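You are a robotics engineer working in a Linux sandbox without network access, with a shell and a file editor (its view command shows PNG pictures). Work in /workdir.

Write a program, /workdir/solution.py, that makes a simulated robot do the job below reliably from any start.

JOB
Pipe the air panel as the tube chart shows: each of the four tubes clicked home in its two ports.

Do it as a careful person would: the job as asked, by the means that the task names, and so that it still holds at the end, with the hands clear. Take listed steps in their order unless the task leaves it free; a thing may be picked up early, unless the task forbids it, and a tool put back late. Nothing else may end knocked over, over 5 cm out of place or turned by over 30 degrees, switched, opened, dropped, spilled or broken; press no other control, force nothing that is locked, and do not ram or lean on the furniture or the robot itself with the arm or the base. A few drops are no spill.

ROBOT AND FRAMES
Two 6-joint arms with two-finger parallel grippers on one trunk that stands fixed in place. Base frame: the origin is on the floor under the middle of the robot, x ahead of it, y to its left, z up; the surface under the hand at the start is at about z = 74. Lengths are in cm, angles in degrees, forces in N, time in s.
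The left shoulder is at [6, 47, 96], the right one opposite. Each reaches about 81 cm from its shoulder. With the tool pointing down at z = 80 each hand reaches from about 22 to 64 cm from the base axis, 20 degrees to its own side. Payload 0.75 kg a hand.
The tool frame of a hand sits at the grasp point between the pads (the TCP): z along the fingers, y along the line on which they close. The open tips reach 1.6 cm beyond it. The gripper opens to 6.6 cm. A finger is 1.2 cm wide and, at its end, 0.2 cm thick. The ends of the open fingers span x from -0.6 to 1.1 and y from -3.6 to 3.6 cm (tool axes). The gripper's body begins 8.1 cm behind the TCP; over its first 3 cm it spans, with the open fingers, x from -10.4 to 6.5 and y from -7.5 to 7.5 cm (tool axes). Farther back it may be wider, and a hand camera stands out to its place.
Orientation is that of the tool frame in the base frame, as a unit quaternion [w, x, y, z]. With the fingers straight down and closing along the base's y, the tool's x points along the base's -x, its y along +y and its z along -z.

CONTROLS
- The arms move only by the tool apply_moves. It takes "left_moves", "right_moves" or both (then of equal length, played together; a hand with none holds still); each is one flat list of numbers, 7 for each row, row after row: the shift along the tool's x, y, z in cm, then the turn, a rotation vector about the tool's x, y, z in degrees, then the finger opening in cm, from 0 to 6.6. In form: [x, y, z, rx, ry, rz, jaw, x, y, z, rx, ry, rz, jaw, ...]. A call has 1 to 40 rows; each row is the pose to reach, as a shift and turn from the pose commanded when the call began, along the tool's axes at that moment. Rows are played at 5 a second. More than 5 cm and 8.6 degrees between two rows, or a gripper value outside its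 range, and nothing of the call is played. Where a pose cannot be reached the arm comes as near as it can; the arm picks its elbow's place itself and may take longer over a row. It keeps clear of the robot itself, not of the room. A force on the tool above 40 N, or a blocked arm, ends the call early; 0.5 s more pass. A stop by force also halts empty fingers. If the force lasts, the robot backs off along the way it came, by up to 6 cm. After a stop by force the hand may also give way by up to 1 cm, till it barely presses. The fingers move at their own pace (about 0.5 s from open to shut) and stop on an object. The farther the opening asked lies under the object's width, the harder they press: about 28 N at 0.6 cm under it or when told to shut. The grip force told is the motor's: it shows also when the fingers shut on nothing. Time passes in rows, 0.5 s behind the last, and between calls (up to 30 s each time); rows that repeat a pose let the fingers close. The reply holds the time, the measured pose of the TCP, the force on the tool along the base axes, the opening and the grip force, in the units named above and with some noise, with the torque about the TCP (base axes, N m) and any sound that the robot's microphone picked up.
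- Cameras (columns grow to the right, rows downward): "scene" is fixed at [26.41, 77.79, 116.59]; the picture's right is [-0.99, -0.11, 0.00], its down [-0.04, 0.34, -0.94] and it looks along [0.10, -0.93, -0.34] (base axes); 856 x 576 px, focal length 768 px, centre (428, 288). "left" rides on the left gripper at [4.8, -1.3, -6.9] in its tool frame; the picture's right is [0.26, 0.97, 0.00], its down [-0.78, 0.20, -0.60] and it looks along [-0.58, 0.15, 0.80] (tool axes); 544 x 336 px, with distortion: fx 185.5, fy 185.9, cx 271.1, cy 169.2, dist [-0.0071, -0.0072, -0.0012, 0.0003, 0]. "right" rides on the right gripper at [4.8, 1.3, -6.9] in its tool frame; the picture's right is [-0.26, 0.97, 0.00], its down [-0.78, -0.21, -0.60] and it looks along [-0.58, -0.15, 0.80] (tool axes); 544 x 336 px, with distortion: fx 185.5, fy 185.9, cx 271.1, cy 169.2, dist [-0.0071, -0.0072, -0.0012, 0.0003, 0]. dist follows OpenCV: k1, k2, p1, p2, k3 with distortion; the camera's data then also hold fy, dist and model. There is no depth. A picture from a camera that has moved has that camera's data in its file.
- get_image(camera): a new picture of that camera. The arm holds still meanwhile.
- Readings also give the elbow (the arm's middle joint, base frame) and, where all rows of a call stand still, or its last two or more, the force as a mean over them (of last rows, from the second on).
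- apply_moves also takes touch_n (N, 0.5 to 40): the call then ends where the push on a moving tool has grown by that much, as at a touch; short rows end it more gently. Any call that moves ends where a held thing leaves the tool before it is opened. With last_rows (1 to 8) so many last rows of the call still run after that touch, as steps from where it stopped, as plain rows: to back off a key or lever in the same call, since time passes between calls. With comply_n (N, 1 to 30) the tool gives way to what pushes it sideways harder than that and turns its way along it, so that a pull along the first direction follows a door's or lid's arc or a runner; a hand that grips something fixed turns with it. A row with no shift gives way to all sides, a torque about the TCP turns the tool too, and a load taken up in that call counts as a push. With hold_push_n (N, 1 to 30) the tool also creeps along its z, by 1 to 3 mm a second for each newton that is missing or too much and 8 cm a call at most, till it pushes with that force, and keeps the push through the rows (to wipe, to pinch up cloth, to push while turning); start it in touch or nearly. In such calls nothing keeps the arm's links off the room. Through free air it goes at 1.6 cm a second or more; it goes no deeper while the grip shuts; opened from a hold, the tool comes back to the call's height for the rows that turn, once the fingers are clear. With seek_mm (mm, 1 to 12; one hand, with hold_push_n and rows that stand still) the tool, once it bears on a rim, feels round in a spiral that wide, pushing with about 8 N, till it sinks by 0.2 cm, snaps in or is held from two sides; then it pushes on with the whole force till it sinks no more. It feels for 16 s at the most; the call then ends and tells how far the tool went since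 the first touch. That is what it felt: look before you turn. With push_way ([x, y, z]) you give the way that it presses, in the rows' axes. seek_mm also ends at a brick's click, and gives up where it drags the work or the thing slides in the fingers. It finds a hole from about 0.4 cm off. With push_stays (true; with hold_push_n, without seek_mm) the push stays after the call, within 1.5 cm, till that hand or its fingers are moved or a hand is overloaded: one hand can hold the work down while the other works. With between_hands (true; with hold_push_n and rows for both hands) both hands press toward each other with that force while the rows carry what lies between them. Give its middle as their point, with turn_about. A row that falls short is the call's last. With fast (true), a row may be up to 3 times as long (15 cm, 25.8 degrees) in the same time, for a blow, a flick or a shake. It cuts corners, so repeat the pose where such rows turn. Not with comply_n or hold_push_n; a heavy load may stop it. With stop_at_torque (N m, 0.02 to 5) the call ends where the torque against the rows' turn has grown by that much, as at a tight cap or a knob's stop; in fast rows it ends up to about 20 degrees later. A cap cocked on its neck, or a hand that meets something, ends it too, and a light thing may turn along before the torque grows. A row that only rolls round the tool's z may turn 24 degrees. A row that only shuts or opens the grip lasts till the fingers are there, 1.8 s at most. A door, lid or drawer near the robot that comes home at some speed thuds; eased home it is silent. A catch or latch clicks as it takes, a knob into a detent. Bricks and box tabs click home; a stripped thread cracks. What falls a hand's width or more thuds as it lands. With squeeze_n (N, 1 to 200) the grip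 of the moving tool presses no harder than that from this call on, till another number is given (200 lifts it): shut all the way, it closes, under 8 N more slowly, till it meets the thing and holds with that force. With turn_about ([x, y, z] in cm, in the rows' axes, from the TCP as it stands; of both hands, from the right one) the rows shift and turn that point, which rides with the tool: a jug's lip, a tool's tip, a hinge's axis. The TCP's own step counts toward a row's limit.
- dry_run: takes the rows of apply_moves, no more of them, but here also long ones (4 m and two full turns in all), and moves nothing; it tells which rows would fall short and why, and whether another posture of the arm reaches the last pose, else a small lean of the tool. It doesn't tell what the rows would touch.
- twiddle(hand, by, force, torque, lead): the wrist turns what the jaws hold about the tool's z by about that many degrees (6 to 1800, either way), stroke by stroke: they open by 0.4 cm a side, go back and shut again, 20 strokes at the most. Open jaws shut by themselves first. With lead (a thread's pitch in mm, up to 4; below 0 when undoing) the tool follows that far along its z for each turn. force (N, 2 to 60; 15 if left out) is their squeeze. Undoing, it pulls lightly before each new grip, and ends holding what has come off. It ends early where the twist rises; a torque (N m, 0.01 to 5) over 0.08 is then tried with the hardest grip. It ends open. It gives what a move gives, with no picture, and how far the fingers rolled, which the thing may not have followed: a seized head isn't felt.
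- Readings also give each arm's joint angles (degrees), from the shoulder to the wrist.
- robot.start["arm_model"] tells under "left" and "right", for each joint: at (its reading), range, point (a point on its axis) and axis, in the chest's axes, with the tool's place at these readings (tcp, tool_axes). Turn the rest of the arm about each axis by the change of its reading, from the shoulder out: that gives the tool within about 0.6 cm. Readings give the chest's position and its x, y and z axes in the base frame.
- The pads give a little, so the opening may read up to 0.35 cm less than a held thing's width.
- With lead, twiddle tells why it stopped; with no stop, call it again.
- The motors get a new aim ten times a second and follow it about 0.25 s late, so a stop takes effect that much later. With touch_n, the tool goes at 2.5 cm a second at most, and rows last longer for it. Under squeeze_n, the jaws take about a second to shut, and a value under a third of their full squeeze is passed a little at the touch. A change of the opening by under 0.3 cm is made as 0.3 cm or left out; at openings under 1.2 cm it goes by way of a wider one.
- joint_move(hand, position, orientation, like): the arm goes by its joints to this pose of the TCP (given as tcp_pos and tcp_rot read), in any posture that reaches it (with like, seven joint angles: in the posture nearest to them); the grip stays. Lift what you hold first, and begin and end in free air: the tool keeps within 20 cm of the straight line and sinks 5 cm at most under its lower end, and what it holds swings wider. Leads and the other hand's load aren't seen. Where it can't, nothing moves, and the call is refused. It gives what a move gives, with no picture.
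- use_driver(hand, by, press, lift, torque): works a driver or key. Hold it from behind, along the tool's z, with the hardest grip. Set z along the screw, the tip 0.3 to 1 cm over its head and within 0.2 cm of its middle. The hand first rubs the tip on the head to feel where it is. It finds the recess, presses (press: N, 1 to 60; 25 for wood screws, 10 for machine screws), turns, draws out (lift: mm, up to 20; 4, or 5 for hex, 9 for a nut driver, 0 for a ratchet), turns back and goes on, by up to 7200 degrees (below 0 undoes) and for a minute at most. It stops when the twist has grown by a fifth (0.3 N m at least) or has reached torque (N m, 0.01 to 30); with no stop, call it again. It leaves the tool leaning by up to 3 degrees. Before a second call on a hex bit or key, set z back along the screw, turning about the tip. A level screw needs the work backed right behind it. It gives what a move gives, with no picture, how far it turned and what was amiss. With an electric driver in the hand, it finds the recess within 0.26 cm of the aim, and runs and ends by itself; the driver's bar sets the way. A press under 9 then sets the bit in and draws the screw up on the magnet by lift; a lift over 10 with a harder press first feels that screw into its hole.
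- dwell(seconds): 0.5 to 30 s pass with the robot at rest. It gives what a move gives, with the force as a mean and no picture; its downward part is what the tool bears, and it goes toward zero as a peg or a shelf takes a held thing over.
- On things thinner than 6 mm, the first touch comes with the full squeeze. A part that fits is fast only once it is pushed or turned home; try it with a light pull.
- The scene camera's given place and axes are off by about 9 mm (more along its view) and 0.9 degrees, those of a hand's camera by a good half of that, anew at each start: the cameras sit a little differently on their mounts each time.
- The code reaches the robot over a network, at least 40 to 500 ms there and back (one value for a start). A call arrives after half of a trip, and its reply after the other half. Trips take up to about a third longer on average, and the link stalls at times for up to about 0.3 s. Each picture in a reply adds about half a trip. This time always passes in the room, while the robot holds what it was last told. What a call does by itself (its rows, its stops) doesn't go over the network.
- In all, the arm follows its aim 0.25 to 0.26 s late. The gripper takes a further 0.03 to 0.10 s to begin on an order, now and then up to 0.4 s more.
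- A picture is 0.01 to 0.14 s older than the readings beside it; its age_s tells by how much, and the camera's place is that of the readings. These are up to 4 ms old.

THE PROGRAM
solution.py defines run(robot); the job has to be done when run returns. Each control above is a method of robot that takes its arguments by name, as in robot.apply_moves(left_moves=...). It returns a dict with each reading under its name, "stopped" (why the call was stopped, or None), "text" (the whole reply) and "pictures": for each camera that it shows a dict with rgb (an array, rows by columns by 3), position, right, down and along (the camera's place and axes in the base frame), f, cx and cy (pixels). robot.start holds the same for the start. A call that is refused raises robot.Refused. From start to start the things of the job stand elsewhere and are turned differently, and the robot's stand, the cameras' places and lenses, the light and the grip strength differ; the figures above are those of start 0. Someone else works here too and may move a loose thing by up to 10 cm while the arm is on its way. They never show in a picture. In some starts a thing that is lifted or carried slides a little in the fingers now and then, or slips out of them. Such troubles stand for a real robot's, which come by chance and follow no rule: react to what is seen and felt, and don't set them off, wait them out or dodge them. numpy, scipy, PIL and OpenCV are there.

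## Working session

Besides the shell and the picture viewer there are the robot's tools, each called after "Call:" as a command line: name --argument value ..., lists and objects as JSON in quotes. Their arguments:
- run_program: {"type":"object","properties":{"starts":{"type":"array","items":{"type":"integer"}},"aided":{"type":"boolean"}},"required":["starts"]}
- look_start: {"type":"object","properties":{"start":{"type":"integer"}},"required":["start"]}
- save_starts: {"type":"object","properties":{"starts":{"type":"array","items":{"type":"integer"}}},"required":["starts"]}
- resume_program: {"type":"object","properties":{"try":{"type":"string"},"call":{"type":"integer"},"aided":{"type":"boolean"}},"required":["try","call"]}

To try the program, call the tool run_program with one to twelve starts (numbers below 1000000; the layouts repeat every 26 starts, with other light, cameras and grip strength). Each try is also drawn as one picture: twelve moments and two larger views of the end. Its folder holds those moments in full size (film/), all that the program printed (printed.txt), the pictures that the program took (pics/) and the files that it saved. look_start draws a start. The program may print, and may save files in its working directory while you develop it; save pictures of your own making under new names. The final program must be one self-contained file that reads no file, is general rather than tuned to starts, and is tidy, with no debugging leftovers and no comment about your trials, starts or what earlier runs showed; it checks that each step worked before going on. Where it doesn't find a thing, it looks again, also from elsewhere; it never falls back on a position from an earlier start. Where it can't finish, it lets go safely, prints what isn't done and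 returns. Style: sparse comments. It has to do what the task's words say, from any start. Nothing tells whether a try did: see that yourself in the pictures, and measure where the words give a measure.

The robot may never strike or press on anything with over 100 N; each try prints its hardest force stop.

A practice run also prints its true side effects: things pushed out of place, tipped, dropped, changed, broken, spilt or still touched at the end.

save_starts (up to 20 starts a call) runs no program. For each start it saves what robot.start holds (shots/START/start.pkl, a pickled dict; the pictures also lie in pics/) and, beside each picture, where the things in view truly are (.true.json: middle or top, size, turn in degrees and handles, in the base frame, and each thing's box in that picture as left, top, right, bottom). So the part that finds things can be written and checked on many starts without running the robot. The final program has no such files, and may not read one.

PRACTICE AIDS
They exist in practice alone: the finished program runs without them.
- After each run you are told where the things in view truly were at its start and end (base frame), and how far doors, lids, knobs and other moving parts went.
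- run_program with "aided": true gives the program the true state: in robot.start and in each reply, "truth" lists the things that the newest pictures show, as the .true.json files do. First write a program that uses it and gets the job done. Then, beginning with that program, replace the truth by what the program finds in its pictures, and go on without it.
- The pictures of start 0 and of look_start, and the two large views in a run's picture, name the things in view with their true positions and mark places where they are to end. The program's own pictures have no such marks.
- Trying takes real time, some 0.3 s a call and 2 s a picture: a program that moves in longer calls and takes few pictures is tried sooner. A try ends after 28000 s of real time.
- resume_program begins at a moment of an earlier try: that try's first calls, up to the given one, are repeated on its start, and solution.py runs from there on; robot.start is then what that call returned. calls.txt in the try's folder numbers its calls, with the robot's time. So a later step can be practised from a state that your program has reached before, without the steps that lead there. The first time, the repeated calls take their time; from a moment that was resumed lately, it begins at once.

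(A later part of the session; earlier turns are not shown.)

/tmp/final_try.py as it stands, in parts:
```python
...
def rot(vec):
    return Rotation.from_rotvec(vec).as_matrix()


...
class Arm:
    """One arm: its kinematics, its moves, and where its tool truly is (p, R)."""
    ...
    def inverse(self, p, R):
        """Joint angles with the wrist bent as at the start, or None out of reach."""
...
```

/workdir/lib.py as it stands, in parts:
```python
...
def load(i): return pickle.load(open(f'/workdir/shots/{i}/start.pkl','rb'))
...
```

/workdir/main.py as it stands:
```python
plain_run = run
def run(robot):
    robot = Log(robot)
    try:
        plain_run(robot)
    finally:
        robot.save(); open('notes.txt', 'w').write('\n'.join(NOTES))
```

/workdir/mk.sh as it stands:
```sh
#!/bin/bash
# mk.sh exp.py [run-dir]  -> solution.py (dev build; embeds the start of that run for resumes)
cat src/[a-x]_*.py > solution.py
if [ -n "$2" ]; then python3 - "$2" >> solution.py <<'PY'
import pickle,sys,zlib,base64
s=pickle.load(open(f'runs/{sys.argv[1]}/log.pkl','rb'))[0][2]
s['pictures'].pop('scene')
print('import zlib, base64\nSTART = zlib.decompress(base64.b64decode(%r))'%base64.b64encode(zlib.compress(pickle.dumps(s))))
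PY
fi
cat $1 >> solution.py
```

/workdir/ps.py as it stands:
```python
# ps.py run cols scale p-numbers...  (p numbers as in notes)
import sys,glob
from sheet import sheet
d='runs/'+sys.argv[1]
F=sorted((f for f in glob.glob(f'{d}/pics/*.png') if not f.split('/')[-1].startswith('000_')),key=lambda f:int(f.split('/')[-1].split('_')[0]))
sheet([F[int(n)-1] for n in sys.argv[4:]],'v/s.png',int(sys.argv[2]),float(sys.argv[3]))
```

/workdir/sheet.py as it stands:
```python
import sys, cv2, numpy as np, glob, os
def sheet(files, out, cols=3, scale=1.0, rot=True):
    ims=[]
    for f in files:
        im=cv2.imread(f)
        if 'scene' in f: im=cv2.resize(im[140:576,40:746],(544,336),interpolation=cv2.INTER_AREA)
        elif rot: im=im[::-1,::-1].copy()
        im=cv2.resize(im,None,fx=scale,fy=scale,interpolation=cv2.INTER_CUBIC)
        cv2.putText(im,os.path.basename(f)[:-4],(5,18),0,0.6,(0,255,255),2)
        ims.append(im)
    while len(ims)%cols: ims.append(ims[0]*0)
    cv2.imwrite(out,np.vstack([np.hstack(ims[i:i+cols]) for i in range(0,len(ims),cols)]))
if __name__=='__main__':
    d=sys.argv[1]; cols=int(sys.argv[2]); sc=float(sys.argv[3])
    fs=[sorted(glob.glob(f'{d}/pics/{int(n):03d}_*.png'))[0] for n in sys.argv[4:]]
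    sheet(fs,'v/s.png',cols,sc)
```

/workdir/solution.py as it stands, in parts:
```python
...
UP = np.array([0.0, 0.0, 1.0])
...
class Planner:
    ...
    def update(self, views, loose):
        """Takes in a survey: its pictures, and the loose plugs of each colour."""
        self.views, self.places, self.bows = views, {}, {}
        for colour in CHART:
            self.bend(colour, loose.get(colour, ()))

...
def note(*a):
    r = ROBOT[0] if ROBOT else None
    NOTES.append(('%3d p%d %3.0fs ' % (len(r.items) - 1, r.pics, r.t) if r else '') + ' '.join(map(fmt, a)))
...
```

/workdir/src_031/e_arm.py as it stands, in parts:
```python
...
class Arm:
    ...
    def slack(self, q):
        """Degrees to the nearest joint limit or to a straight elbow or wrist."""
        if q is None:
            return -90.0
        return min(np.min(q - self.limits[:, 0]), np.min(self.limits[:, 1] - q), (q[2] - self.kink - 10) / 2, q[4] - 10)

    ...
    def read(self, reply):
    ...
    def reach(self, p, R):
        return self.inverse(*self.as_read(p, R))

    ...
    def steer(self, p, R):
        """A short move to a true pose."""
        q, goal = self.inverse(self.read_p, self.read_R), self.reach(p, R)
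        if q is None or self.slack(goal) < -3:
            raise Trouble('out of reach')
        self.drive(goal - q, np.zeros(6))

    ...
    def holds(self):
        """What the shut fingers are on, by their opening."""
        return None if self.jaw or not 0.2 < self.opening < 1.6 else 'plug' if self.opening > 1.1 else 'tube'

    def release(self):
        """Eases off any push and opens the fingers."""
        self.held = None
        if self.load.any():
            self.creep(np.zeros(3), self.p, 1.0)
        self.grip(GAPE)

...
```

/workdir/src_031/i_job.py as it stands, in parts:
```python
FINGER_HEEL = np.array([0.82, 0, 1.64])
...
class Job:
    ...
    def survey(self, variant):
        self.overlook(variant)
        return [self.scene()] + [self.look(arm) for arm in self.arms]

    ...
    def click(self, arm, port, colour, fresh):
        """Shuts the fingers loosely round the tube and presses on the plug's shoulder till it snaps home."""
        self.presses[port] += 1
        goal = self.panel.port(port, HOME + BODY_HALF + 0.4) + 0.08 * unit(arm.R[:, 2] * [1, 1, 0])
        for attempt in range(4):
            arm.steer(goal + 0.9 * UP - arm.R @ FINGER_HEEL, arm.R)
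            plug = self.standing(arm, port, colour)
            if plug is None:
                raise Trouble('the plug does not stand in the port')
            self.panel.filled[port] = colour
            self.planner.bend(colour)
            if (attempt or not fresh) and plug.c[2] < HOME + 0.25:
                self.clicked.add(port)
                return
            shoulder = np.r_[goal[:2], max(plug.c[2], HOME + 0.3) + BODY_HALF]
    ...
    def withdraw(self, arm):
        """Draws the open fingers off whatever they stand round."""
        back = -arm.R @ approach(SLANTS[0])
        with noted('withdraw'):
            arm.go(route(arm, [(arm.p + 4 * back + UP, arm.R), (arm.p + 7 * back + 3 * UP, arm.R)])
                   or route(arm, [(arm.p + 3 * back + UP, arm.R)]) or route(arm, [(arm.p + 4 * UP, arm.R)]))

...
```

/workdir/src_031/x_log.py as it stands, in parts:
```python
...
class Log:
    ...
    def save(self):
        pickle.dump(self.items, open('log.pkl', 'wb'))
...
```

```bash
cd /workdir && python3 ps.py 031_start320 2 1.1 44 45 46 47 && python3 - <<'E'
import pickle,numpy as np
L=pickle.load(open('runs/031_start320/log.pkl','rb'))
for i in range(155,168):
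    n,kw,o=L[i]
    print(i,n,o.get('t'),o.get('right_tcp_pos'),o.get('right_ft_force'),o.get('right_opening'),o.get('right_joint angles'),o.get('right_elbow'),o.get('stopped'))
E
cat runs/031_start320/printed.txt | tail -5
```

```text
155 apply_moves 277.4 [55.34, 6.07, 83.65] [12.3, 14.8, -0.5] 1.35 [43.9, 64.1, 0.0, 37.1, 19.7, 37.5, -28.0] [27.29, -26.5, 103.79] None
156 get_image None None None None None None None
157 get_image None None None None None None None
158 apply_moves 280.5 [55.29, 6.06, 83.64] [4.5, 4.6, -1.2] 1.35 [43.9, 64.1, 0.0, 36.9, 19.2, 37.9, -27.5] [27.3, -26.48, 103.71] None
159 apply_moves 281.9 [54.92, 5.93, 83.1] [-0.9, -1.0, 2.3] 2.55 [43.9, 64.4, 0.0, 36.9, 19.4, 39.0, -27.4] [27.3, -26.5, 103.6] None
160 apply_moves 285.2 [55.74, 7.55, 94.75] [-22.8, -21.0, 4.9] 2.57 [44.2, 63.5, 0.0, 19.3, 16.8, 50.7, -23.9] [27.19, -26.4, 104.09] None
161 get_image None None None None None None None
162 apply_moves 286.4 [55.73, 7.57, 94.77] [-23.7, -21.0, 4.6] 2.57 [44.2, 63.5, 0.0, 19.2, 16.8, 50.7, -23.9] [27.19, -26.4, 104.09] None
163 apply_moves 288.8 [52.76, 1.71, 91.17] [1.5, 0.1, -0.4] 2.55 [42.1, 45.0, 0.0, 59.2, 23.8, 36.8, -34.0] [24.92, -30.01, 113.0] stopped in row 8 (right hand): the arm was blocked (hand on something outside); the commanded pose is now the measured one
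164 apply_moves 290.3 [55.35, 6.66, 86.29] [-7.2, -8.1, 1.9] 2.55 [43.9, 66.4, 0.0, 26.8, 17.7, 46.5, -24.7] [27.5, -26.3, 102.5] None
165 dry_run None None None None None None None
166 apply_moves 294.1 [30.02, -10.42, 101.31] [3.1, 3.1, 0.6] 2.55 [55.0, 14.5, 0.0, 79.9, 3.8, 84.0, 51.8] [13.61, -36.11, 123.6] None
167 apply_moves 295.0 [29.98, -10.53, 101.29] [2.2, 2.1, 0.2] 6.55 [55.0, 14.5, 0.0, 80.0, 3.6, 84.3, 52.1] [13.61, -36.11, 123.6] None
red tube: the plug does not stand in the port
All four tubes are clicked home.
```

View /workdir/v/s.png

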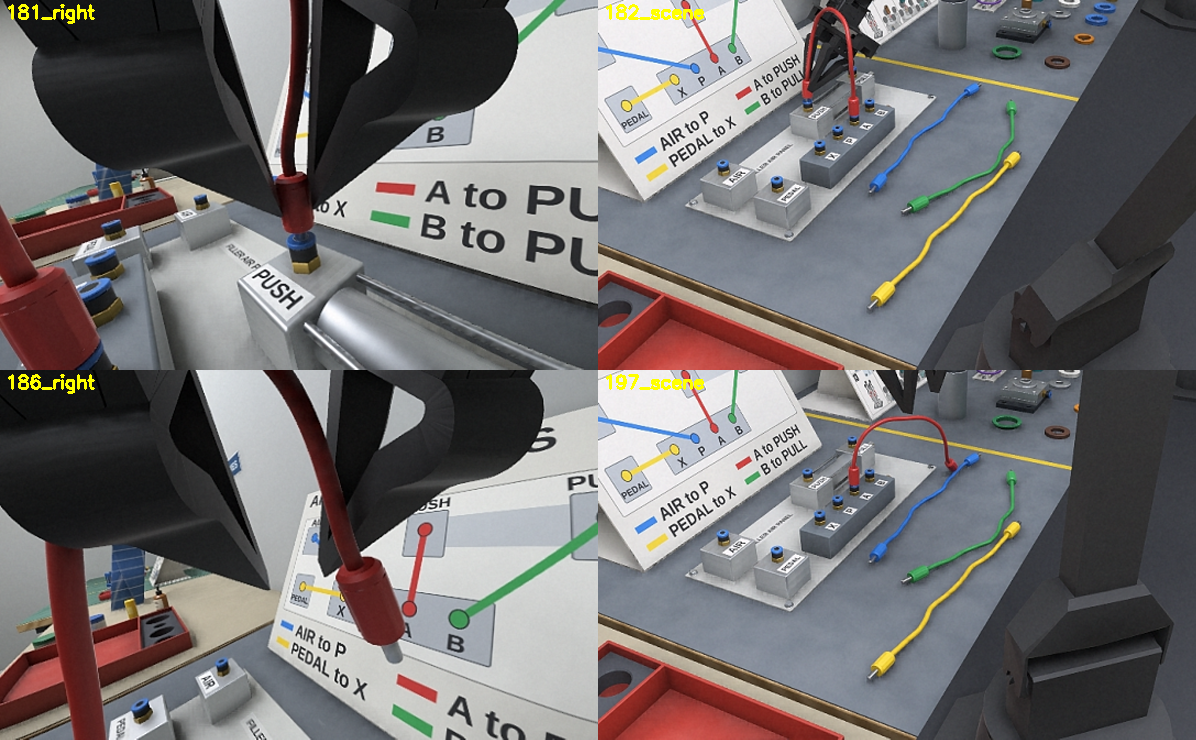

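```bash
cd /workdir && python3 - <<'E'
import pickle,numpy as np
np.set_printoptions(precision=2,suppress=True,linewidth=200)
L=pickle.load(open('runs/031_start320/log.pkl','rb'))
for i in (153,154,155,158,159,160,162,163,164):
    n,kw,o=L[i]
    r=np.array(kw['right_moves']).reshape(-1,7)
    print(i,len(r)); print(r if i in(160,163) else r[-1]); print(o['text'] if i==160 else (o['right_tcp_pos'],o['right_joint angles']))
s=L[0][2]; print(s['arm_model']['right']['range'], s['arm_model']['right']['at'])
E
cat lib.py rp.py | head -80
```

```text
153 10
[ 1.57 -0.28  0.67 -0.13  1.8   0.47  0.  ]
([55.42, 6.23, 83.65], [43.8, 64.8, 0.0, 35.8, 19.7, 38.1, -28.0])
154 10
[ 0.19 -0.04  0.19 -0.    0.11  0.04  0.  ]
([55.42, 6.23, 83.64], [43.8, 64.8, 0.0, 35.8, 19.7, 38.0, -28.0])
155 12
[-0.95 -0.2  -1.26  0.26 -0.55  0.03  0.  ]
([55.34, 6.07, 83.65], [43.9, 64.1, 0.0, 37.1, 19.7, 37.5, -28.0])
158 10
[ 0.55  0.23  0.6  -0.2   0.3   0.24  0.  ]
([55.29, 6.06, 83.64], [43.9, 64.1, 0.0, 36.9, 19.2, 37.9, -27.5])
159 2
[0.  0.  0.  0.  0.  0.  2.6]
([54.92, 5.93, 83.1], [43.9, 64.4, 0.0, 36.9, 19.4, 39.0, -27.4])
160 14
[[-0.42  0.13 -0.11  0.01 -0.53 -0.19  2.6 ]
 [-0.64  0.2  -0.16  0.01 -0.8  -0.28  2.6 ]
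 [-1.21  0.22 -0.35 -0.22 -0.85 -0.38  2.6 ]
 [-1.7   0.23 -0.54 -0.41 -0.88 -0.47  2.6 ]
 [-2.12  0.24 -0.73 -0.56 -0.91 -0.55  2.6 ]
 [-2.48  0.26 -0.91 -0.67 -0.92 -0.62  2.6 ]
 [-2.78  0.27 -1.08 -0.76 -0.93 -0.67  2.6 ]
 [-3.02  0.27 -1.23 -0.82 -0.93 -0.72  2.6 ]
 [-3.22  0.28 -1.35 -0.87 -0.93 -0.76  2.6 ]
 [-3.37  0.29 -1.45 -0.91 -0.93 -0.79  2.6 ]
 [-3.47  0.29 -1.53 -0.93 -0.93 -0.8   2.6 ]
 [-3.53  0.29 -1.57 -0.94 -0.93 -0.82  2.6 ]
 [-3.55  0.3  -1.59 -0.95 -0.93 -0.82  2.6 ]
 [-3.55  0.3  -1.59 -0.95 -0.93 -0.82  2.6 ]]
t: 285.2
left_tcp_pos: [26.03, 35.81, 111.71]
left_tcp_rot: [-0.001, 0.137, 0.99, 0.009]
left_ft_force: [0.1, -0.6, 0.2]
left_moment: [0.01, 0.02, 0.01]
left_opening: 6.55
left_grasp_force: 0.1
left_joint angles: [29.9, -23.1, 0.0, 102.0, -0.9, 101.6, 13.8]
left_elbow: [0.6, 50.09, 125.9]
right_tcp_pos: [55.74, 7.55, 94.75]
right_tcp_rot: [0.36, -0.476, 0.775, 0.207]
right_ft_force: [-22.8, -21.0, 4.9]
right_moment: [0.05, -0.27, -0.01]
right_opening: 2.57
right_grasp_force: 0.3
right_joint angles: [44.2, 63.5, 0.0, 19.3, 16.8, 50.7, -23.9]
right_elbow: [27.19, -26.4, 104.09]
right joints allow a turn about the tool's z of: [200.0, -150.0]
chest position: [-0.02, 0.01, 95.99]
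chest axes: [[1.0, 0.0, 0.0], [0.0, 1.0, 0.0], [0.0, 0.0, 1.0]]
162 2
[0.  0.  0.  0.  0.  0.  2.6]
([55.73, 7.57, 94.77], [44.2, 63.5, 0.0, 19.2, 16.8, 50.7, -23.9])
163 8
[[ -0.89  -0.01  -1.92   0.2   -1.14  -0.34   2.6 ]
 [ -1.78  -0.01  -3.84   0.46  -2.26  -0.66   2.6 ]
 [ -2.68  -0.02  -5.76   0.79  -3.37  -0.96   2.6 ]
 [ -3.57  -0.03  -7.68   1.18  -4.45  -1.24   2.6 ]
 [ -4.46  -0.04  -9.6    1.64  -5.51  -1.5    2.6 ]
 [ -4.18  -0.01 -11.48   1.73  -5.52  -1.47   2.6 ]
 [ -3.9    0.01 -13.37   1.85  -5.52  -1.42   2.6 ]
 [ -3.9    0.01 -13.37   1.85  -5.52  -1.42   2.6 ]]
([52.76, 1.71, 91.17], [42.1, 45.0, 0.0, 59.2, 23.8, 36.8, -34.0])
164 4
[-0.87  0.19  7.75 -0.19 -0.04  0.25  2.6 ]
([55.35, 6.66, 86.29], [43.9, 66.4, 0.0, 26.8, 17.7, 46.5, -24.7])
[[-175.0, 175.0], [-104.0, 70.0], [0.0, 0.0], [2.0, 178.0], [-175.0, 175.0], [-105.0, 126.0], [-175.0, 175.0]] [53.75, 25.05, 0.0, 72.08, 0.0, 84.07, 53.45]
import glob, pickle, numpy as np, os
for _f in sorted(glob.glob('/workdir/src/[a-x]_*.py')): exec(compile(open(_f).read(),_f,'exec'))
np.set_printoptions(precision=2,suppress=True,linewidth=170)
def load(i): return pickle.load(open(f'/workdir/shots/{i}/start.pkl','rb'))
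def grid(ims,cols,out='v/z.png'):
    ims=list(ims)
    while len(ims)%cols: ims.append(ims[0]*0)
    cv2.imwrite(out,np.vstack([np.hstack(ims[i:i+cols]) for i in range(0,len(ims),cols)]))
def canvas(v,k=2): return cv2.resize(np.clip(v.rgb,0,255).astype(np.uint8)[...,::-1],None,fx=k,fy=k,interpolation=cv2.INTER_CUBIC)
def dots(im,px,k=2,col=(255,0,255),r=0):
    for q in np.reshape(px,(-1,2)):
        cv2.circle(im,(int(round((q[0]+.5)*k-.5)),int(round((q[1]+.5)*k-.5))),r,col,-1)
from lib import *
import re
class Replay:
    """Plays a logged run back to the job."""
    class Refused(Exception): pass
    class End(BaseException): pass
    def __init__(self, d, upto=10**9):
        self.log=pickle.load(open(f'runs/{d}/log.pkl','rb')); self.start=self.log[0][2]; self.i=0; self.k=0; self.upto=upto
        self.files=sorted((f for f in glob.glob(f'runs/{d}/pics/*.png') if not f.split('/')[-1].startswith('000_')),key=lambda f:int(f.split('/')[-1].split('_')[0]))
    def __getattr__(self,name):
        def g(**kw):
            self.i+=1
            if self.i>=len(self.log) or self.i>self.upto: raise Replay.End()
            n,k,out=self.log[self.i]
            if n!=name or k.get('camera')!=kw.get('camera'): print('diverged at',self.i,n,name); raise Replay.End()
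            if name=='get_image':
                out=dict(out); c=kw['camera']; out['pictures']={c:dict(out['pictures'][c],rgb=cv2.imread(self.files[self.k])[...,::-1].copy())}; self.k+=1
            return out
        return g
```

```bash
cd /workdir && cat > u1.py <<'E'
from lib import *
L=pickle.load(open('runs/031_start320/log.pkl','rb'))
class R0: start=L[0][2]
arm=Arm(R0,'right')
print('kink',arm.kink,arm.upper,arm.fore,arm.hand)
p,R=arm.aim
def rd(o): return np.array(o['right_tcp_pos']),Rotation.from_quat(np.roll(o['right_tcp_rot'],-1)).as_matrix()
for i,(n,kw,o) in enumerate(L[:170]):
    if n=='apply_moves' and 'right_moves' in kw:
        rows=np.reshape(kw['right_moves'],(-1,7))
        poses=[(p+R@r[:3],R@rot(np.radians(r[3:6]))) for r in rows]
        p,R=poses[-1]
        if i>=143:
            q=arm.inverse(p,R)
            print(i,'aim',p,'q',q,'| read',o['right_tcp_pos'],np.array(o['right_joint angles'])[arm.JOINTS],o['right_ft_force'], 'ik', arm.inverse(*rd(o)))
            if i in(160,163):
                for a in poses: print('      ',a[0],arm.inverse(*a))
        if o['stopped']: p,R=rd(o)
    if n=='joint_move' and kw['hand']=='right':
        p=np.array(kw['position']);R=Rotation.from_quat(np.roll(kw['orientation'],-1)).as_matrix()
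E
python3 u1.py
```

```text
kink 11.217493914754943 30.58551454528761 30.002549891634207 19.974336034021256
144 aim [55.53  6.02 86.79] q [ 43.54  59.8   40.97  21.87  35.19 -30.17] | read [55.68, 5.84, 86.79] [ 43.3  60.1  40.1  22.   36.4 -30.4] [-4.9, -3.9, 0.3] ik [ 43.24  60.13  40.12  22.04  36.28 -30.33]
147 aim [55.26  6.67 85.28] q [ 44.18  63.22  36.29  19.76  37.72 -27.91] | read [55.62, 6.46, 85.31] [ 43.8  63.7  35.2  19.7  38.4 -27.8] [-5.6, -5.9, -0.2] ik [ 43.85  63.73  35.17  19.56  38.42 -27.55]
150 aim [55.34  6.42 86.46] q [ 44.    61.51  37.6   19.76  37.72 -27.91] | read [55.51, 6.3, 84.82] [ 43.9  63.9  35.5  19.3  38.7 -27.4] [6.5, 5.1, -1.3] ik [ 43.84  63.87  35.51  19.33  38.62 -27.37]
151 aim [55.09  6.61 86.42] q [ 44.24  61.49  37.69  19.76  37.72 -27.91] | read [55.42, 6.25, 84.75] [ 43.9  63.8  35.6  19.2  39.  -27.2] [5.6, 4.9, -0.7] ik [ 43.88  63.82  35.57  19.1   38.95 -27.08]
152 aim [54.92  6.47 83.65] q [ 44.26  64.3   36.57  19.64  37.95 -27.94] | read [55.45, 6.43, 84.28] [ 43.9  64.7  35.   19.8  38.6 -27.8] [1.6, -0.1, 6.3] ik [ 43.88  64.6   35.11  19.88  38.41 -27.89]
153 aim [54.85  5.76 82.08] q [ 43.9   64.88  37.63  19.51  38.18 -27.97] | read [55.42, 6.23, 83.65] [ 43.8  64.8  35.8  19.7  38.1 -28. ] [2.1, 2.8, 4.7] ik [ 43.84  64.76  35.77  19.65  38.03 -27.85]
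154 aim [54.88  5.73 81.81] q [ 43.87  65.23  37.39  19.51  38.17 -27.98] | read [55.42, 6.23, 83.64] [ 43.8  64.8  35.8  19.7  38.  -28. ] [-0.4, -1.1, 6.0] ik [ 43.85  64.67  36.02  19.7   37.77 -27.93]
155 aim [55.    5.5  83.38] q [ 43.67  63.02  39.03  19.51  38.17 -27.98] | read [55.34, 6.07, 83.65] [ 43.9  64.1  37.1  19.7  37.5 -28. ] [12.3, 14.8, -0.5] ik [ 43.82  64.15  36.9   19.68  37.68 -27.96]
158 aim [54.79  5.62 82.57] q [ 43.84  63.76  39.    19.71  37.81 -27.92] | read [55.29, 6.06, 83.64] [ 43.9  64.1  36.9  19.2  37.9 -27.5] [4.5, 4.6, -1.2] ik [ 43.91  64.17  36.74  19.1   37.99 -27.29]
159 aim [54.79  5.62 82.57] q [ 43.84  63.76  39.    19.71  37.81 -27.92] | read [54.92, 5.93, 83.1] [ 43.9  64.4  36.9  19.4  39.  -27.4] [-0.9, -1.0, 2.3] ik [ 43.91  64.36  36.88  19.43  39.01 -27.46]
160 aim [55.34  7.09 86.14] q [ 44.13  68.47  23.1   17.46  47.91 -24.47] | read [55.74, 7.55, 94.75] [ 44.2  63.5  19.3  16.8  50.7 -23.9] [-22.8, -21.0, 4.9] ik [ 44.13  63.71  18.84  16.85  50.92 -24.01]
       [54.8   5.89 82.94] [ 44.    63.78  38.47  19.74  37.76 -27.91]
       [54.8   6.03 83.12] [ 44.07  63.8   38.2   19.75  37.73 -27.91]
       [54.94  6.29 83.64] [ 44.08  64.61  35.58  19.36  39.5  -27.31]
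       [55.05  6.49 84.12] [ 44.09  65.34  33.21  19.    41.1  -26.77]
       [55.13  6.66 84.54] [ 44.1   66.    31.09  18.67  42.53 -26.29]
       [55.19  6.79 84.92] [ 44.11  66.58  29.22  18.39  43.79 -25.86]
       [55.24  6.88 85.24] [ 44.11  67.08  27.59  18.14  44.88 -25.49]
       [55.28  6.95 85.52] [ 44.12  67.51  26.22  17.94  45.81 -25.18]
       [55.3   7.01 85.74] [ 44.12  67.85  25.1   17.77  46.56 -24.92]
       [55.32  7.04 85.92] [ 44.13  68.12  24.22  17.63  47.15 -24.72]
       [55.33  7.07 86.04] [ 44.13  68.32  23.6   17.54  47.57 -24.58]
       [55.33  7.08 86.11] [ 44.13  68.43  23.23  17.48  47.82 -24.49]
       [55.34  7.09 86.14] [ 44.13  68.47  23.1   17.46  47.91 -24.47]
       [55.34  7.09 86.14] [ 44.13  68.47  23.1   17.46  47.91 -24.47]
162 aim [55.34  7.09 86.14] q [ 44.13  68.47  23.1   17.46  47.91 -24.47] | read [55.73, 7.57, 94.77] [ 44.2  63.5  19.2  16.8  50.7 -23.9] [-23.7, -21.0, 4.6] ik [ 44.15  63.85  18.53  16.79  51.08 -23.92]
163 aim [52.52  1.38 98.53] q [ 42.03  37.55  61.09  23.8   36.29 -33.71] | read [52.76, 1.71, 91.17] [ 42.1  45.   59.2  23.8  36.8 -34. ] [1.5, 0.1, -0.4] ik [ 42.03  44.99  59.12  23.92  36.83 -33.96]
       [55.06  6.47 88.15] [ 43.87  61.89  32.91  19.1   43.82 -26.86]
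       [54.78  5.86 90.15] [ 43.63  57.07  39.06  20.24  41.52 -28.49]
       [54.5   5.25 92.16] [ 43.4   52.97  43.7   21.06  39.98 -29.69]
       [54.22  4.64 94.16] [ 43.19  49.3   47.38  21.6   38.91 -30.54]
       [53.94  4.02 96.17] [ 43.    45.94  50.36  21.87  38.18 -31.06]
       [53.23  2.7  97.35] [ 42.52  41.57  56.14  22.95  37.02 -32.53]
       [52.52  1.38 98.53] [ 42.03  37.55  61.09  23.8   36.29 -33.71]
       [52.52  1.38 98.53] [ 42.03  37.55  61.09  23.8   36.29 -33.71]
164 aim [55.34  7.09 86.14] q [ 44.13  68.47  23.1   17.46  47.91 -24.47] | read [55.35, 6.66, 86.29] [ 43.9  66.4  26.8  17.7  46.5 -24.7] [-7.2, -8.1, 1.9] ik [ 43.86  66.52  26.62  17.92  46.68 -24.9 ]
166 aim [ 29.94 -10.52 101.99] q [55.06 13.61 79.92  3.6  84.1  51.81] | read [30.02, -10.42, 101.31] [55.  14.5 79.9  3.8 84.  51.8] [3.1, 3.1, 0.6] ik [54.96 14.48 79.95  3.79 83.95 51.86]
167 aim [ 29.94 -10.52 101.99] q [55.06 13.61 79.92  3.6  84.1  51.81] | read [29.98, -10.53, 101.29] [55.  14.5 80.   3.6 84.3 52.1] [2.2, 2.1, 0.2] ik [55.05 14.51 79.93  3.51 84.29 52.21]
```

```bash
cd /workdir && cat > u2.py <<'E'
from lib import *
def rd(o,s): return np.array(o[s+'_tcp_pos']),Rotation.from_quat(np.roll(o[s+'_tcp_rot'],-1)).as_matrix()
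rec=[]
for f in sorted(glob.glob('runs/0[123]*/log.pkl')):
    run=f.split('/')[1]
    if int(run[:3]) not in (15,16,19,24,26,29,30,31): continue
    L=pickle.load(open(f,'rb'))
    if 'arm_model' not in L[0][2]: continue
    class R0: start=L[0][2]
    for s in('left','right'):
        arm=Arm(R0,s); p,R=arm.aim
        for i,(n,kw,o) in enumerate(L):
            if n=='apply_moves' and s+'_moves' in kw:
                r=np.reshape(kw[s+'_moves'],(-1,7))[-1]
                p,R=p+R@r[:3],R@rot(np.radians(r[3:6]))
                q=arm.inverse(p,R); qr=np.array(o[s+'_joint angles'])[arm.JOINTS]
                d=rd(o,s)[0]-p
                oor='out of reach' in o['text']
                if not o['stopped'] and q is not None:
                    rec.append((q[1],q[2]-arm.kink,d[2],np.linalg.norm(d[:2]),qr[1],qr[2]-arm.kink))
                    if abs(d[2])>5.5 or (q[2]-arm.kink<16): print(run,s,i,'q',q,'read',qr,'d',d,o[s+'_ft_force'],'OOR'*oor)
                if o['stopped'] or oor: p,R=rd(o,s)
            if n=='joint_move' and kw['hand']==s:
                p=np.array(kw['position']);R=Rotation.from_quat(np.roll(kw['orientation'],-1)).as_matrix()
rec=np.array(rec); print(len(rec)); np.save('/tmp/rec.npy',rec)
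for lo,hi in((0,12),(12,14),(14,16),(16,20),(20,25),(25,30),(30,40),(40,200)):
    m=(rec[:,1]>=lo)&(rec[:,1]<hi); print('bend',lo,hi,m.sum(), rec[m,2].max() if m.any() else '')
for lo,hi in((55,60),(60,63),(63,65),(65,67),(67,68),(68,69),(69,75)):
    m=(rec[:,0]>=lo)&(rec[:,0]<hi); print('q2',lo,hi,m.sum(), rec[m,2].max() if m.any() else '')
E
python3 u2.py | cut -c1-220 | tail -70
```

```text
015_start14 left 41 q [ 60.98  62.75  57.28 -67.98  30.88  87.75] read [ 61.1  59.5  55.  -69.4  30.9  87.7] d [ 0.94 -1.79  5.8 ] [-0.8, -0.5, 20.6] 
015_start6 left 125 q [ 25.7   56.52  67.8   69.21  37.75 -92.72] read [ 25.8  53.5  65.1  71.4  38.  -92.7] d [ 1.85 -1.31  5.51] [4.4, -2.3, 22.8] 
015_start8 left 431 q [   4.28   63.69   26.31    1.65  105.38 -168.87] read [   4.3   65.9   23.3    1.8  107.  -169. ] d [ 0.05 -0.08 -0.63] [-1.0, -0.7, -0.9] 
015_start8 left 702 q [   4.24   64.05   25.84    1.9   105.57 -168.76] read [   4.2   65.9   25.2    2.   106.  -169. ] d [-0.32 -0.06 -1.42] [3.2, 0.2, -0.9] 
016_start3 right 491 q [ 48.02  52.15  74.18 -59.2   30.13  82.78] read [ 48.3  48.3  71.7 -60.1  29.9  82.2] d [1.49 2.04 5.98] [-2.7, -2.4, 24.8] 
016_start3 right 492 q [ 48.24  52.69  74.96 -58.96  30.19  82.78] read [ 48.3  48.4  71.7 -60.3  30.   81.9] d [2.06 2.36 7.05] [-1.0, -1.0, 31.5] 
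016_start5 right 43 q [ 60.84  57.5   61.69 -52.09  37.65  70.66] read [ 61.2  54.2  59.  -53.6  37.1  70.4] d [0.87 2.28 5.81] [0.3, 2.9, 21.9] 
019_start15 right 92 q [ 39.76  68.23  40.18  40.09  39.21 -55.31] read [ 40.   65.2  38.   42.1  38.3 -55.2] d [1.16 1.59 5.8 ] [3.1, 3.3, 20.3] 
019_start20 left 42 q [  26.71   55.37   71.57   76.46   32.92 -100.28] read [ 26.3  51.7  69.3  77.9  33.2 -99.8] d [ 2.17 -0.75  5.88] [-3.3, 2.4, 26.0] 
019_start20 right 418 q [ 29.2   58.18  56.53  38.23  41.01 -56.48] read [ 29.3  54.9  54.1  40.   40.4 -56.3] d [1.79 1.31 5.75] [-1.2, -0.8, 24.4] 
026_start107 left 584 q [ 36.63  46.15  21.7    9.38 121.13  19.82] read [ 36.6  44.9  23.8  10.1 120.2  19.8] d [-0.25 -0.04  0.16] [-5.9, 3.4, -2.5] 
026_start120 right 50 q [  56.61   59.58   75.39 -135.45   24.39  142.34] read [  56.6   56.    72.6 -136.3   26.2  142. ] d [1.62 1.93 6.73] [1.9, 0.4, 25.2] 
026_start132 right 31 q [ 50.41  37.97  26.82   1.09 120.52  23.06] read [ 50.1  39.   24.9   1.  121.7  23.2] d [ 0.29 -0.1  -0.  ] [-3.6, -5.7, -3.8] 
026_start145 right 96 q [ 39.09  66.95  49.07  59.45  32.91 -75.69] read [ 39.1  63.   46.1  60.9  32.6 -74.9] d [1.78 1.63 7.26] [-1.6, -0.5, 24.3] 
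026_start145 right 598 q [ 62.66  68.38  24.04 -41.4   82.73 161.26] read [ 62.5  67.7  25.7 -41.1  82.3 161.3] d [-0.03 -0.26 -0.22] [2.4, 3.1, 0.0] 
026_start267 right 153 q [ 34.01  55.5   64.26  43.78  40.82 -69.17] read [ 33.6  51.9  61.5  45.3  40.8 -68.6] d [2.21 1.27 6.  ] [-3.1, -2.5, 23.1] 
026_start268 right 366 q [ 41.3   66.73  43.61  38.25  36.29 -55.47] read [ 41.   63.1  40.6  39.7  35.3 -54.8] d [2.03 1.36 7.04] [2.9, 2.0, 22.5] 
029_start118 left 45 q [ 60.61  63.64  53.92 -56.66  33.91  77.16] read [ 61.   60.4  50.8 -58.1  33.6  76.9] d [ 0.83 -2.34  6.24] [0.0, -3.0, 21.2] 
029_start123 right 162 q [ 39.36  58.4   56.64  33.67  34.07 -46.74] read [ 39.3  55.1  54.4  34.4  33.3 -46.1] d [1.66 1.32 5.63] [-3.3, -1.3, 20.5] 
029_start145 right 323 q [ 47.19  50.53  78.6  -69.25  34.14  91.95] read [ 47.4  46.6  76.7 -70.5  34.3  91.6] d [1.41 1.74 5.68] [-3.3, -3.2, 24.3] 
030_start136 right 103 q [  57.34   63.08   65.05 -100.11   33.41  118.5 ] read [  57.7   59.4   62.4 -101.7   34.6  118.3] d [1.12 1.96 6.61] [-1.3, 0.4, 23.6] 
030_start141 left 227 q [ 37.39  62.34  54.5   53.16  38.14 -74.62] read [ 37.7  59.2  51.9  55.3  37.9 -74.6] d [ 1.35 -1.78  5.91] [1.1, -0.9, 22.1] 
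030_start169 right 45 q [  55.04   58.75   75.46 -127.62   23.27  140.62] read [  55.    55.4   72.2 -127.6   24.9  139.3] d [1.88 1.8  6.64] [2.5, 2.1, 22.8] 
030_start169 right 461 q [ 28.94  55.51  65.67  52.75  31.98 -73.47] read [ 28.6  51.9  63.1  54.4  31.6 -73. ] d [2.27 0.96 6.19] [-0.7, -0.8, 25.0] 
031_start314 right 31 q [ 50.23  40.8   21.54   0.35 123.97  23.79] read [ 50.2  41.6  19.9  -0.3 125.   23.7] d [ 0.16 -0.16  0.05] [-2.6, -3.6, -2.4] 
031_start315 right 132 q [ 31.86  52.41  72.61  65.46  32.92 -84.13] read [ 31.7  49.   70.2  66.9  32.5 -83.8] d [2.09 1.08 5.66] [0.4, 1.2, 22.5] 
031_start320 right 160 q [ 44.13  68.47  23.1   17.46  47.91 -24.47] read [ 44.2  63.5  19.3  16.8  50.7 -23.9] d [0.4  0.46 8.61] [-22.8, -21.0, 4.9] 
031_start320 right 162 q [ 44.13  68.47  23.1   17.46  47.91 -24.47] read [ 44.2  63.5  19.2  16.8  50.7 -23.9] d [0.39 0.48 8.63] [-23.7, -21.0, 4.6] 
031_start320 right 164 q [ 44.13  68.47  23.1   17.46  47.91 -24.47] read [ 43.9  66.4  26.8  17.7  46.5 -24.7] d [ 0.01 -0.43  0.15] [-7.2, -8.1, 1.9] 
031_start323 left 195 q [ 37.81  62.6   52.51  49.81  40.05 -72.55] read [ 37.8  59.8  49.5  51.1  39.9 -72. ] d [ 1.6  -1.49  5.56] [2.9, -3.1, 21.1] 
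24078
bend 0 12 5 8.630830822958785
bend 12 14 1 -0.2164127994734315
bend 14 16 3 -0.002622247713944148
bend 16 20 2 0.11748678047591454
bend 20 25 12 0.37357583414751616
bend 25 30 88 5.801493524429091
bend 30 40 903 7.260965015092026
bend 40 200 23064 7.048777046439284
q2 55 60 2266 6.732089798905079
q2 60 63 855 5.911098956553261
q2 63 65 255 6.610286730236069
q2 65 67 60 7.260965015092026
q2 67 68 12 4.900444888159498
q2 68 69 8 8.630830822958785
q2 69 75 0 
```

```bash
cd /workdir && awk '$1>=474 && $1<=660' runs/031_start314/notes.txt | grep -vE '  path|  look|    at|prio' | cut -c1-190 | head -70; python3 ps.py 031_start314 3 0.75 125 128 129 130 142 143 171 173 175; cat mkstate.py resume2.py
```

```text
474 p127 918s found yellow ([35.26 26.26 75.50] [-0.95 0.05 -0.30] 1.50)
475 p127 918s ==== pipe left yellow [35.26 26.26 75.50] 68 [0.28 0.49 -0.83] X 3.25 0
480 p128 927s   plug [35.16 26.35 75.59] [-0.95 0.05 -0.30] 0.75 off [-1.23 0.42 3.44] [1.34 0.35 -0.16]
482 p129 930s   plug [35.44 26.44 75.30] [-0.96 0.11 -0.25] 0.87 off [-0.33 -0.02 0.24] [1.19 2.63 -3.86]
483 p129 933s   down [-0.05 -0.41 0.51]
484 p129 935s   down [-0.01 -0.15 0.13] [-1.70 1.20 1.20]
485 p129 937s   grip 0.00
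485 p129 937s !!!! trouble the fingers missed the plug
502 p135 955s found yellow ([35.32 27.46 75.01] [-0.95 0.28 -0.17] 0.58)
510 p138 965s found yellow ([35.36 27.46 74.97] [-0.96 0.21 -0.17] 1.19)
518 p141 976s found yellow ([35.34 27.40 75.04] [-0.96 0.21 -0.19] 1.10)
519 p141 976s ==== pipe left yellow [35.34 27.40 75.04] 58 [0.19 -0.04 -0.98] None 17.39 5.50
524 p142 986s   plug [35.25 27.52 75.00] [-0.93 0.31 -0.19] 0.86 off [-1.78 -0.40 3.44] [2.03 0.79 -6.04]
526 p143 990s   plug [35.28 27.59 74.95] [-0.93 0.31 -0.19] 0.86 off [-0.07 0.14 -0.21] [-0.25 -0.82 -0.21]
527 p143 993s   down [-0.13 0.00 0.53]
528 p143 995s   down [-0.01 -0.03 -0.04] [-3.10 1.50 2.40]
529 p143 996s   grip 0.19
529 p143 996s !!!! trouble the fingers missed the plug
546 p149 1014s found yellow ([35.71 27.79 74.99] [-0.95 0.23 -0.21] 1.23)
554 p152 1020s found yellow ([35.70 27.74 75.07] [-0.92 0.26 -0.29] 1.84)
562 p155 1030s found yellow ([35.72 27.75 75.06] [-0.93 0.37 -0.00] 1.29)
570 p158 1044s found yellow ([35.70 27.62 75.11] [-0.94 0.25 -0.24] 1.07)
578 p161 1059s found yellow ([35.76 27.67 75.18] [-0.94 0.23 -0.27] 0.51)
586 p164 1068s found yellow ([35.72 27.73 75.05] [-0.91 0.27 -0.32] 1.17)
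587 p164 1068s ==== pipe left yellow [35.72 27.73 75.05] 58 [0.37 0.16 -0.92] None 20.00 5.50
592 p165 1077s   plug [35.67 27.86 75.00] [-0.90 0.32 -0.30] 0.90 off [-1.80 0.02 3.41] [2.05 1.16 -2.67]
594 p166 1080s   plug [35.62 27.97 74.89] [-0.90 0.31 -0.31] 0.83 off [0.01 0.18 0.11] [-0.08 -0.21 0.09]
595 p166 1083s   down [-0.13 -0.10 0.34]
596 p166 1085s   down [0.03 -0.05 -0.01] [-3.30 2.10 0.10]
597 p166 1087s   grip 0.27
598 p166 1089s lay [36.51 19.65 79.58] [-0.66 0.56 -0.50]
612 p170 1106s found yellow ([32.01 25.68 74.76] [-0.57 -0.82 0.00] 0.55)
613 p170 1106s ==== pipe left yellow [32.01 25.68 74.76] 76 [-0.21 0.15 -0.97] X 7.57 0
618 p171 1116s   plug [32.02 25.34 74.89] [-0.94 -0.34 0.00] 0.54 off [-0.40 0.44 3.60] [-1.07 -1.32 -35.30]
620 p172 1121s   plug [31.96 25.27 74.94] [-0.99 -0.17 0.00] 0.58 off [0.30 0.33 0.11] [-1.40 -0.03 -10.33]
622 p173 1124s   plug [31.60 25.06 74.80] [-1.00 0.02 0.00] 0.54 off [0.29 -0.26 0.28] [-2.22 -0.17 -10.70]
624 p174 1128s   plug [31.35 24.75 74.63] [-0.96 0.29 0.00] 0.55 off [0.18 -0.21 0.35] [-3.49 0.83 -16.14]
626 p175 1132s   plug [31.56 25.14 75.33] [-1.00 0.01 0.00] 0.69 off [-0.13 0.22 -0.73] [3.58 -0.60 16.16]
627 p175 1136s !!!! trouble the hand did not settle at the plug
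644 p181 1152s found yellow ([31.46 24.90 75.30] [-0.90 -0.01 -0.44] 1.72)
645 p181 1152s ==== pipe left yellow [31.46 24.90 75.30] 68 [0.44 0.01 -0.90] X 4.66 0
650 p182 1161s   plug [31.56 25.08 75.32] [-0.90 0.07 -0.42] 0.86 off [-1.71 0.59 3.44] [3.27 1.79 -4.44]
652 p183 1164s   plug [31.51 25.14 75.30] [-0.90 0.10 -0.42] 0.76 off [-0.30 -0.01 -0.26] [0.23 -0.07 -1.11]
653 p183 1167s   down [-0.15 0.01 0.46]
654 p183 1169s   down [0.03 0.12 -0.02] [-2.50 1.80 1.20]
655 p183 1171s   grip 1.36
657 p184 1173s   held [0.14 0.03 1.20] 51.17 [57] free [0.14 0.03 1.18] 51.25 0.71 1.36
657 p184 1173s insert X -15
# mkstate.py srcdir run call  -> state.b64 : the job's state when that call has returned
import sys,glob,pickle,zlib,base64
srcdir,d,upto=sys.argv[1],sys.argv[2],int(sys.argv[3])
src=open('rp.py').read().replace('from lib import *','')
for _f in sorted(glob.glob(srcdir+'/[a-x]_*.py')): exec(compile(open(_f).read(),_f,'exec'))
exec(src)
robot=Log(Replay(d,upto)); job=Job(robot)
try: job.work()
except Replay.End: pass
print(len(robot.items)-1, NOTES[-2:])
keys=('error','spread','band','band_spread','load','q','aim','jaw','mount','aim_known')
S=dict(start={k:v for k,v in robot.start.items() if k not in('pictures','truth')},origin=job.panel.origin,R=job.panel.R,filled=job.panel.filled,clicked=job.clicked,scene_error=job.scene_error,eye=job.planner.eye,arms=[{k:getattr(a,k) for k in keys} for a in job.arms])
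print(S['filled'],S['clicked'])
open('state.b64','w').write("import zlib, base64\nSTATE = pickle.loads(zlib.decompress(base64.b64decode(%r)))\n"%base64.b64encode(zlib.compress(pickle.dumps(S))))
def run(robot):
    global CAP
    now = robot.start
    class R:
        start = {**STATE['start'], **now}
        def __getattr__(self, n): return getattr(robot, n)
    log = Log(R()); CAP = now['t'] + SPAN_T; log.t = now['t']
    try:
        job = Job(log)
        job.panel = Panel(STATE['origin'], 0); job.panel.R = STATE['R']; job.panel.filled = STATE['filled']
        job.clicked, job.scene_error = STATE['clicked'], STATE['scene_error']
        for arm, s in zip(job.arms, STATE['arms']):
            arm.__dict__.update(s); arm.settle()
        job.planner = Planner(job.panel, job.arms, STATE['eye'])
        job.locate = lambda: first(job)
        job.work()
    except Exception:
        note(traceback.format_exc()); print(traceback.format_exc()[-400:])
    finally:
        log.save(); open('notes.txt', 'w').write('\n'.join(NOTES))
        print('troubles:', [n.split('trouble ')[1][:40] for n in NOTES if '!!!!' in n][:20])
```

View /workdir/v/s.png

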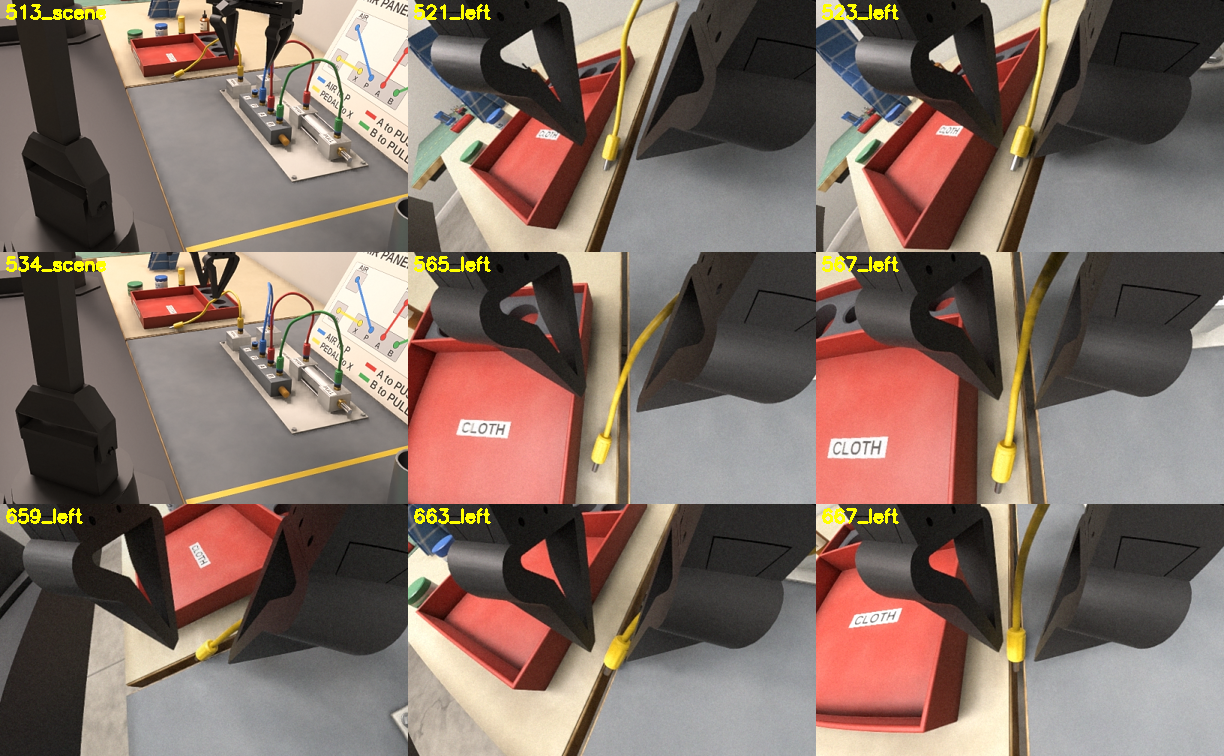

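```bash
cd /workdir && grep -h '  grip ' runs/0[123]*/notes.txt | awk '{v=$NF; if (v<1.1) print v}' | sort -n | uniq -c | tr '\n' ';'; echo; grep -n -E '^ *(17[89]|18[0-4])\b' runs/031_start320/calls.txt | cut -c1-150; head -3 runs/031_start320/calls.txt | cut -c1-200; grep -n '277\.4\|280\.5' runs/031_start320/calls.txt | cut -c1-150
```

```text
      2 -0.00];      1 0.00;      2 0.00];      1 0.01];      1 0.19;      1 0.24];      1 0.27;      1 0.37];      3 0.38];      1 0.39];      1 0.40;      1 0.46;      4 0.50];      2 0.51];      2 0.61];     10 0.62];      1 1.01;      3 1.04;      1 1.07;
178:178 303.1 s get_image
179:179 303.3 s get_image
180:180 303.6 s get_image
181:181 306.0 s dry_run
182:182 306.1 s dry_run
183:183 308.8 s apply_moves
184:184 308.9 s dry_run
1 9.7 s dry_run
2 9.8 s dry_run
3 12.9 s apply_moves
155:155 277.4 s apply_moves
156:156 277.4 s get_image
158:158 280.5 s apply_moves
```

```bash
cd /workdir && python3 mkstate.py src_031 031_start320 157 && python3 - <<'E'
import re
p='src/e_arm.py'; s=open(p).read()
s=s.replace("not 0.2 < self.opening < 1.6","not 0.12 < self.opening < 1.6"); open(p,'w').write(s)
p='src/i_job.py'; s=open(p).read()
old="""        for attempt in range(4):
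            arm.steer(goal + 0.9 * UP - arm.R @ FINGER_HEEL, arm.R)
"""
new="""        # Near the end of its reach the arm gains room if the hand leans more.
        poses = [(goal + 0.9 * UP - R @ FINGER_HEEL, R) for R in arm.R @ rot(np.radians([[0, -lean, 0] for lean in (0, 6, 12)]))]
        for attempt in range(4):
            arm.steer(*max(poses, key=lambda pose: min(arm.slack(arm.reach(*pose)), 4)))
"""
assert old in s; open(p,'w').write(s.replace(old,new))
E
./mk.sh resume2.py; cat state.b64 >> solution.py; cat >> solution.py <<'E'
SPAN_T = 5
def first(job):
    arm = job.arms[1]; job.planner.update([], {}); arm.snapped = False
    arm.release(); job.click(arm, 'PUSH', 'red', True); note('q', arm.q); job.withdraw(arm)
    return job.survey(0)
E
```

```text
157 ['157 p45 277s   held [0.22 0.00 1.47] 37.88 [53, 25] free [0.20 0.00 1.49] 41.32 0.59 1.35', '157 p45 277s   in [0.01 -0.06 -0.69] 3.56']
{'A': 'red'} {'A'}
```

Call:
resume_program --try "031_start320" --call 157

```text
start 320: the program ran to its end; ended at 314 s after 22 calls; force stops 0; side effects: none; picture: runs/032_start320/film.png
truly, at the start (base frame, cm): blue air tube middle [34.8, 16.6, 74.4]; blue tube plug middle [34.0, 33.0, 74.7], turned 16.0 degrees; blue tube plug middle [35.4, 0.3, 74.7], turned 16.0 degrees; yellow air tube middle [27.0, 17.6, 74.4]; yellow tube plug middle [28.7, 34.0, 74.7], turned 1.0 degrees; yellow tube plug middle [24.8, 1.4, 74.7], turned -10.0 degrees; red air tube middle [40.0, 9.2, 76.2]; red tube plug middle [36.0, 21.7, 74.7], turned -7.0 degrees; red tube plug middle [51.7, 8.8, 76.8], turned -84.0 degrees; green air tube middle [38.7, 1.0, 74.9]; green tube plug middle [28.0, 8.7, 74.9], turned -95.0 degrees; green tube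 plug middle [38.2, -13.2, 74.8], turned -20.0 degrees; stepped seal middle [38.5, -34.5, 74.5], turned -90.0 degrees; magnet ring middle [28.5, -34.5, 74.4], turned -90.0 degrees; cylinder barrel middle [50.0, -34.5, 78.8], turned -90.0 degrees; service box middle [40.5, 57.5, 75.8], turned -90.0 degrees
truly, at the end (base frame, cm): blue air tube middle [39.5, -0.6, 74.4]; blue tube plug middle [38.3, -16.8, 74.8], turned -13.0 degrees; blue tube plug middle [39.2, 15.8, 74.8], turned -176.0 degrees; yellow air tube middle [27.0, 17.6, 74.4]; yellow tube plug middle [28.7, 34.0, 74.7], turned -2.0 degrees; yellow tube plug middle [24.8, 1.4, 74.8], turned 170.0 degrees; red air tube middle [51.4, 6.5, 88.6]; red tube plug middle [55.7, 7.0, 80.2], turned 66.0 degrees; red tube plug middle [47.3, 7.5, 80.2], turned 135.0 degrees; green air tube middle [28.4, 2.3, 74.4]; green tube plug middle [30.3, -13.4, 74.8], turned -158.0 degrees; green tube plug middle [32.6, 17.8, 74.8], turned -24.0 degrees; magnet ring middle [28.5, -34.5, 74.4], turned -90.0 degrees; stepped seal middle [38.5, -34.5, 74.5], turned -90.0 degrees; cylinder barrel middle [50.0, -34.5, 78.8], turned -90.0 degrees
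troubles: []
```

```bash
cd /workdir && cut -c1-170 runs/032_start320/notes.txt | head -24; ./mk.sh main.py; rm -rf src_033; cp -r src src_033
```

```text
  4 p1 284s   look right 165 [-0.01 0.02 0.01]
  4 p1 284s   stands [-0.02 -0.12 0.74] [0.04 0.06 -1.00] 0.71
  4 p1 284s   heel [0.21 0.03 0.16]
  5 p1 287s   heel [-0.01 -0.04 -0.20]
  8 p1 293s   press 10 [-0.14 -0.08 0.31] [5.10 4.70 6.90] 0.57
  9 p1 296s   press 17 [-0.04 0.04 -0.04] [3.10 3.30 17.70] 0.57
 10 p1 299s     ['heard: snap']
 10 p1 299s   press 22 [-0.09 0.02 -0.46] [6.50 7.50 23.00] 0.57
 13 p2 303s   look right 161 [0.03 -0.03 -0.03]
 13 p2 303s   stands [-0.07 -0.10 0.09] [0.05 0.06 -1.00] 0.66
 13 p2 303s q [43.50 61.90 40.80 24.80 33.40 -31.90]
 14 p2 305s   path [0.60 0.60 0.66 0.72 0.75 0.75] 20
 17 p2 311s   path [0.24 0.24] 8
 21 p4 313s   look left 125 [0.02 0.00 0.02]
 22 p5 313s   look right 119 [-0.28 0.17 -0.04]
```

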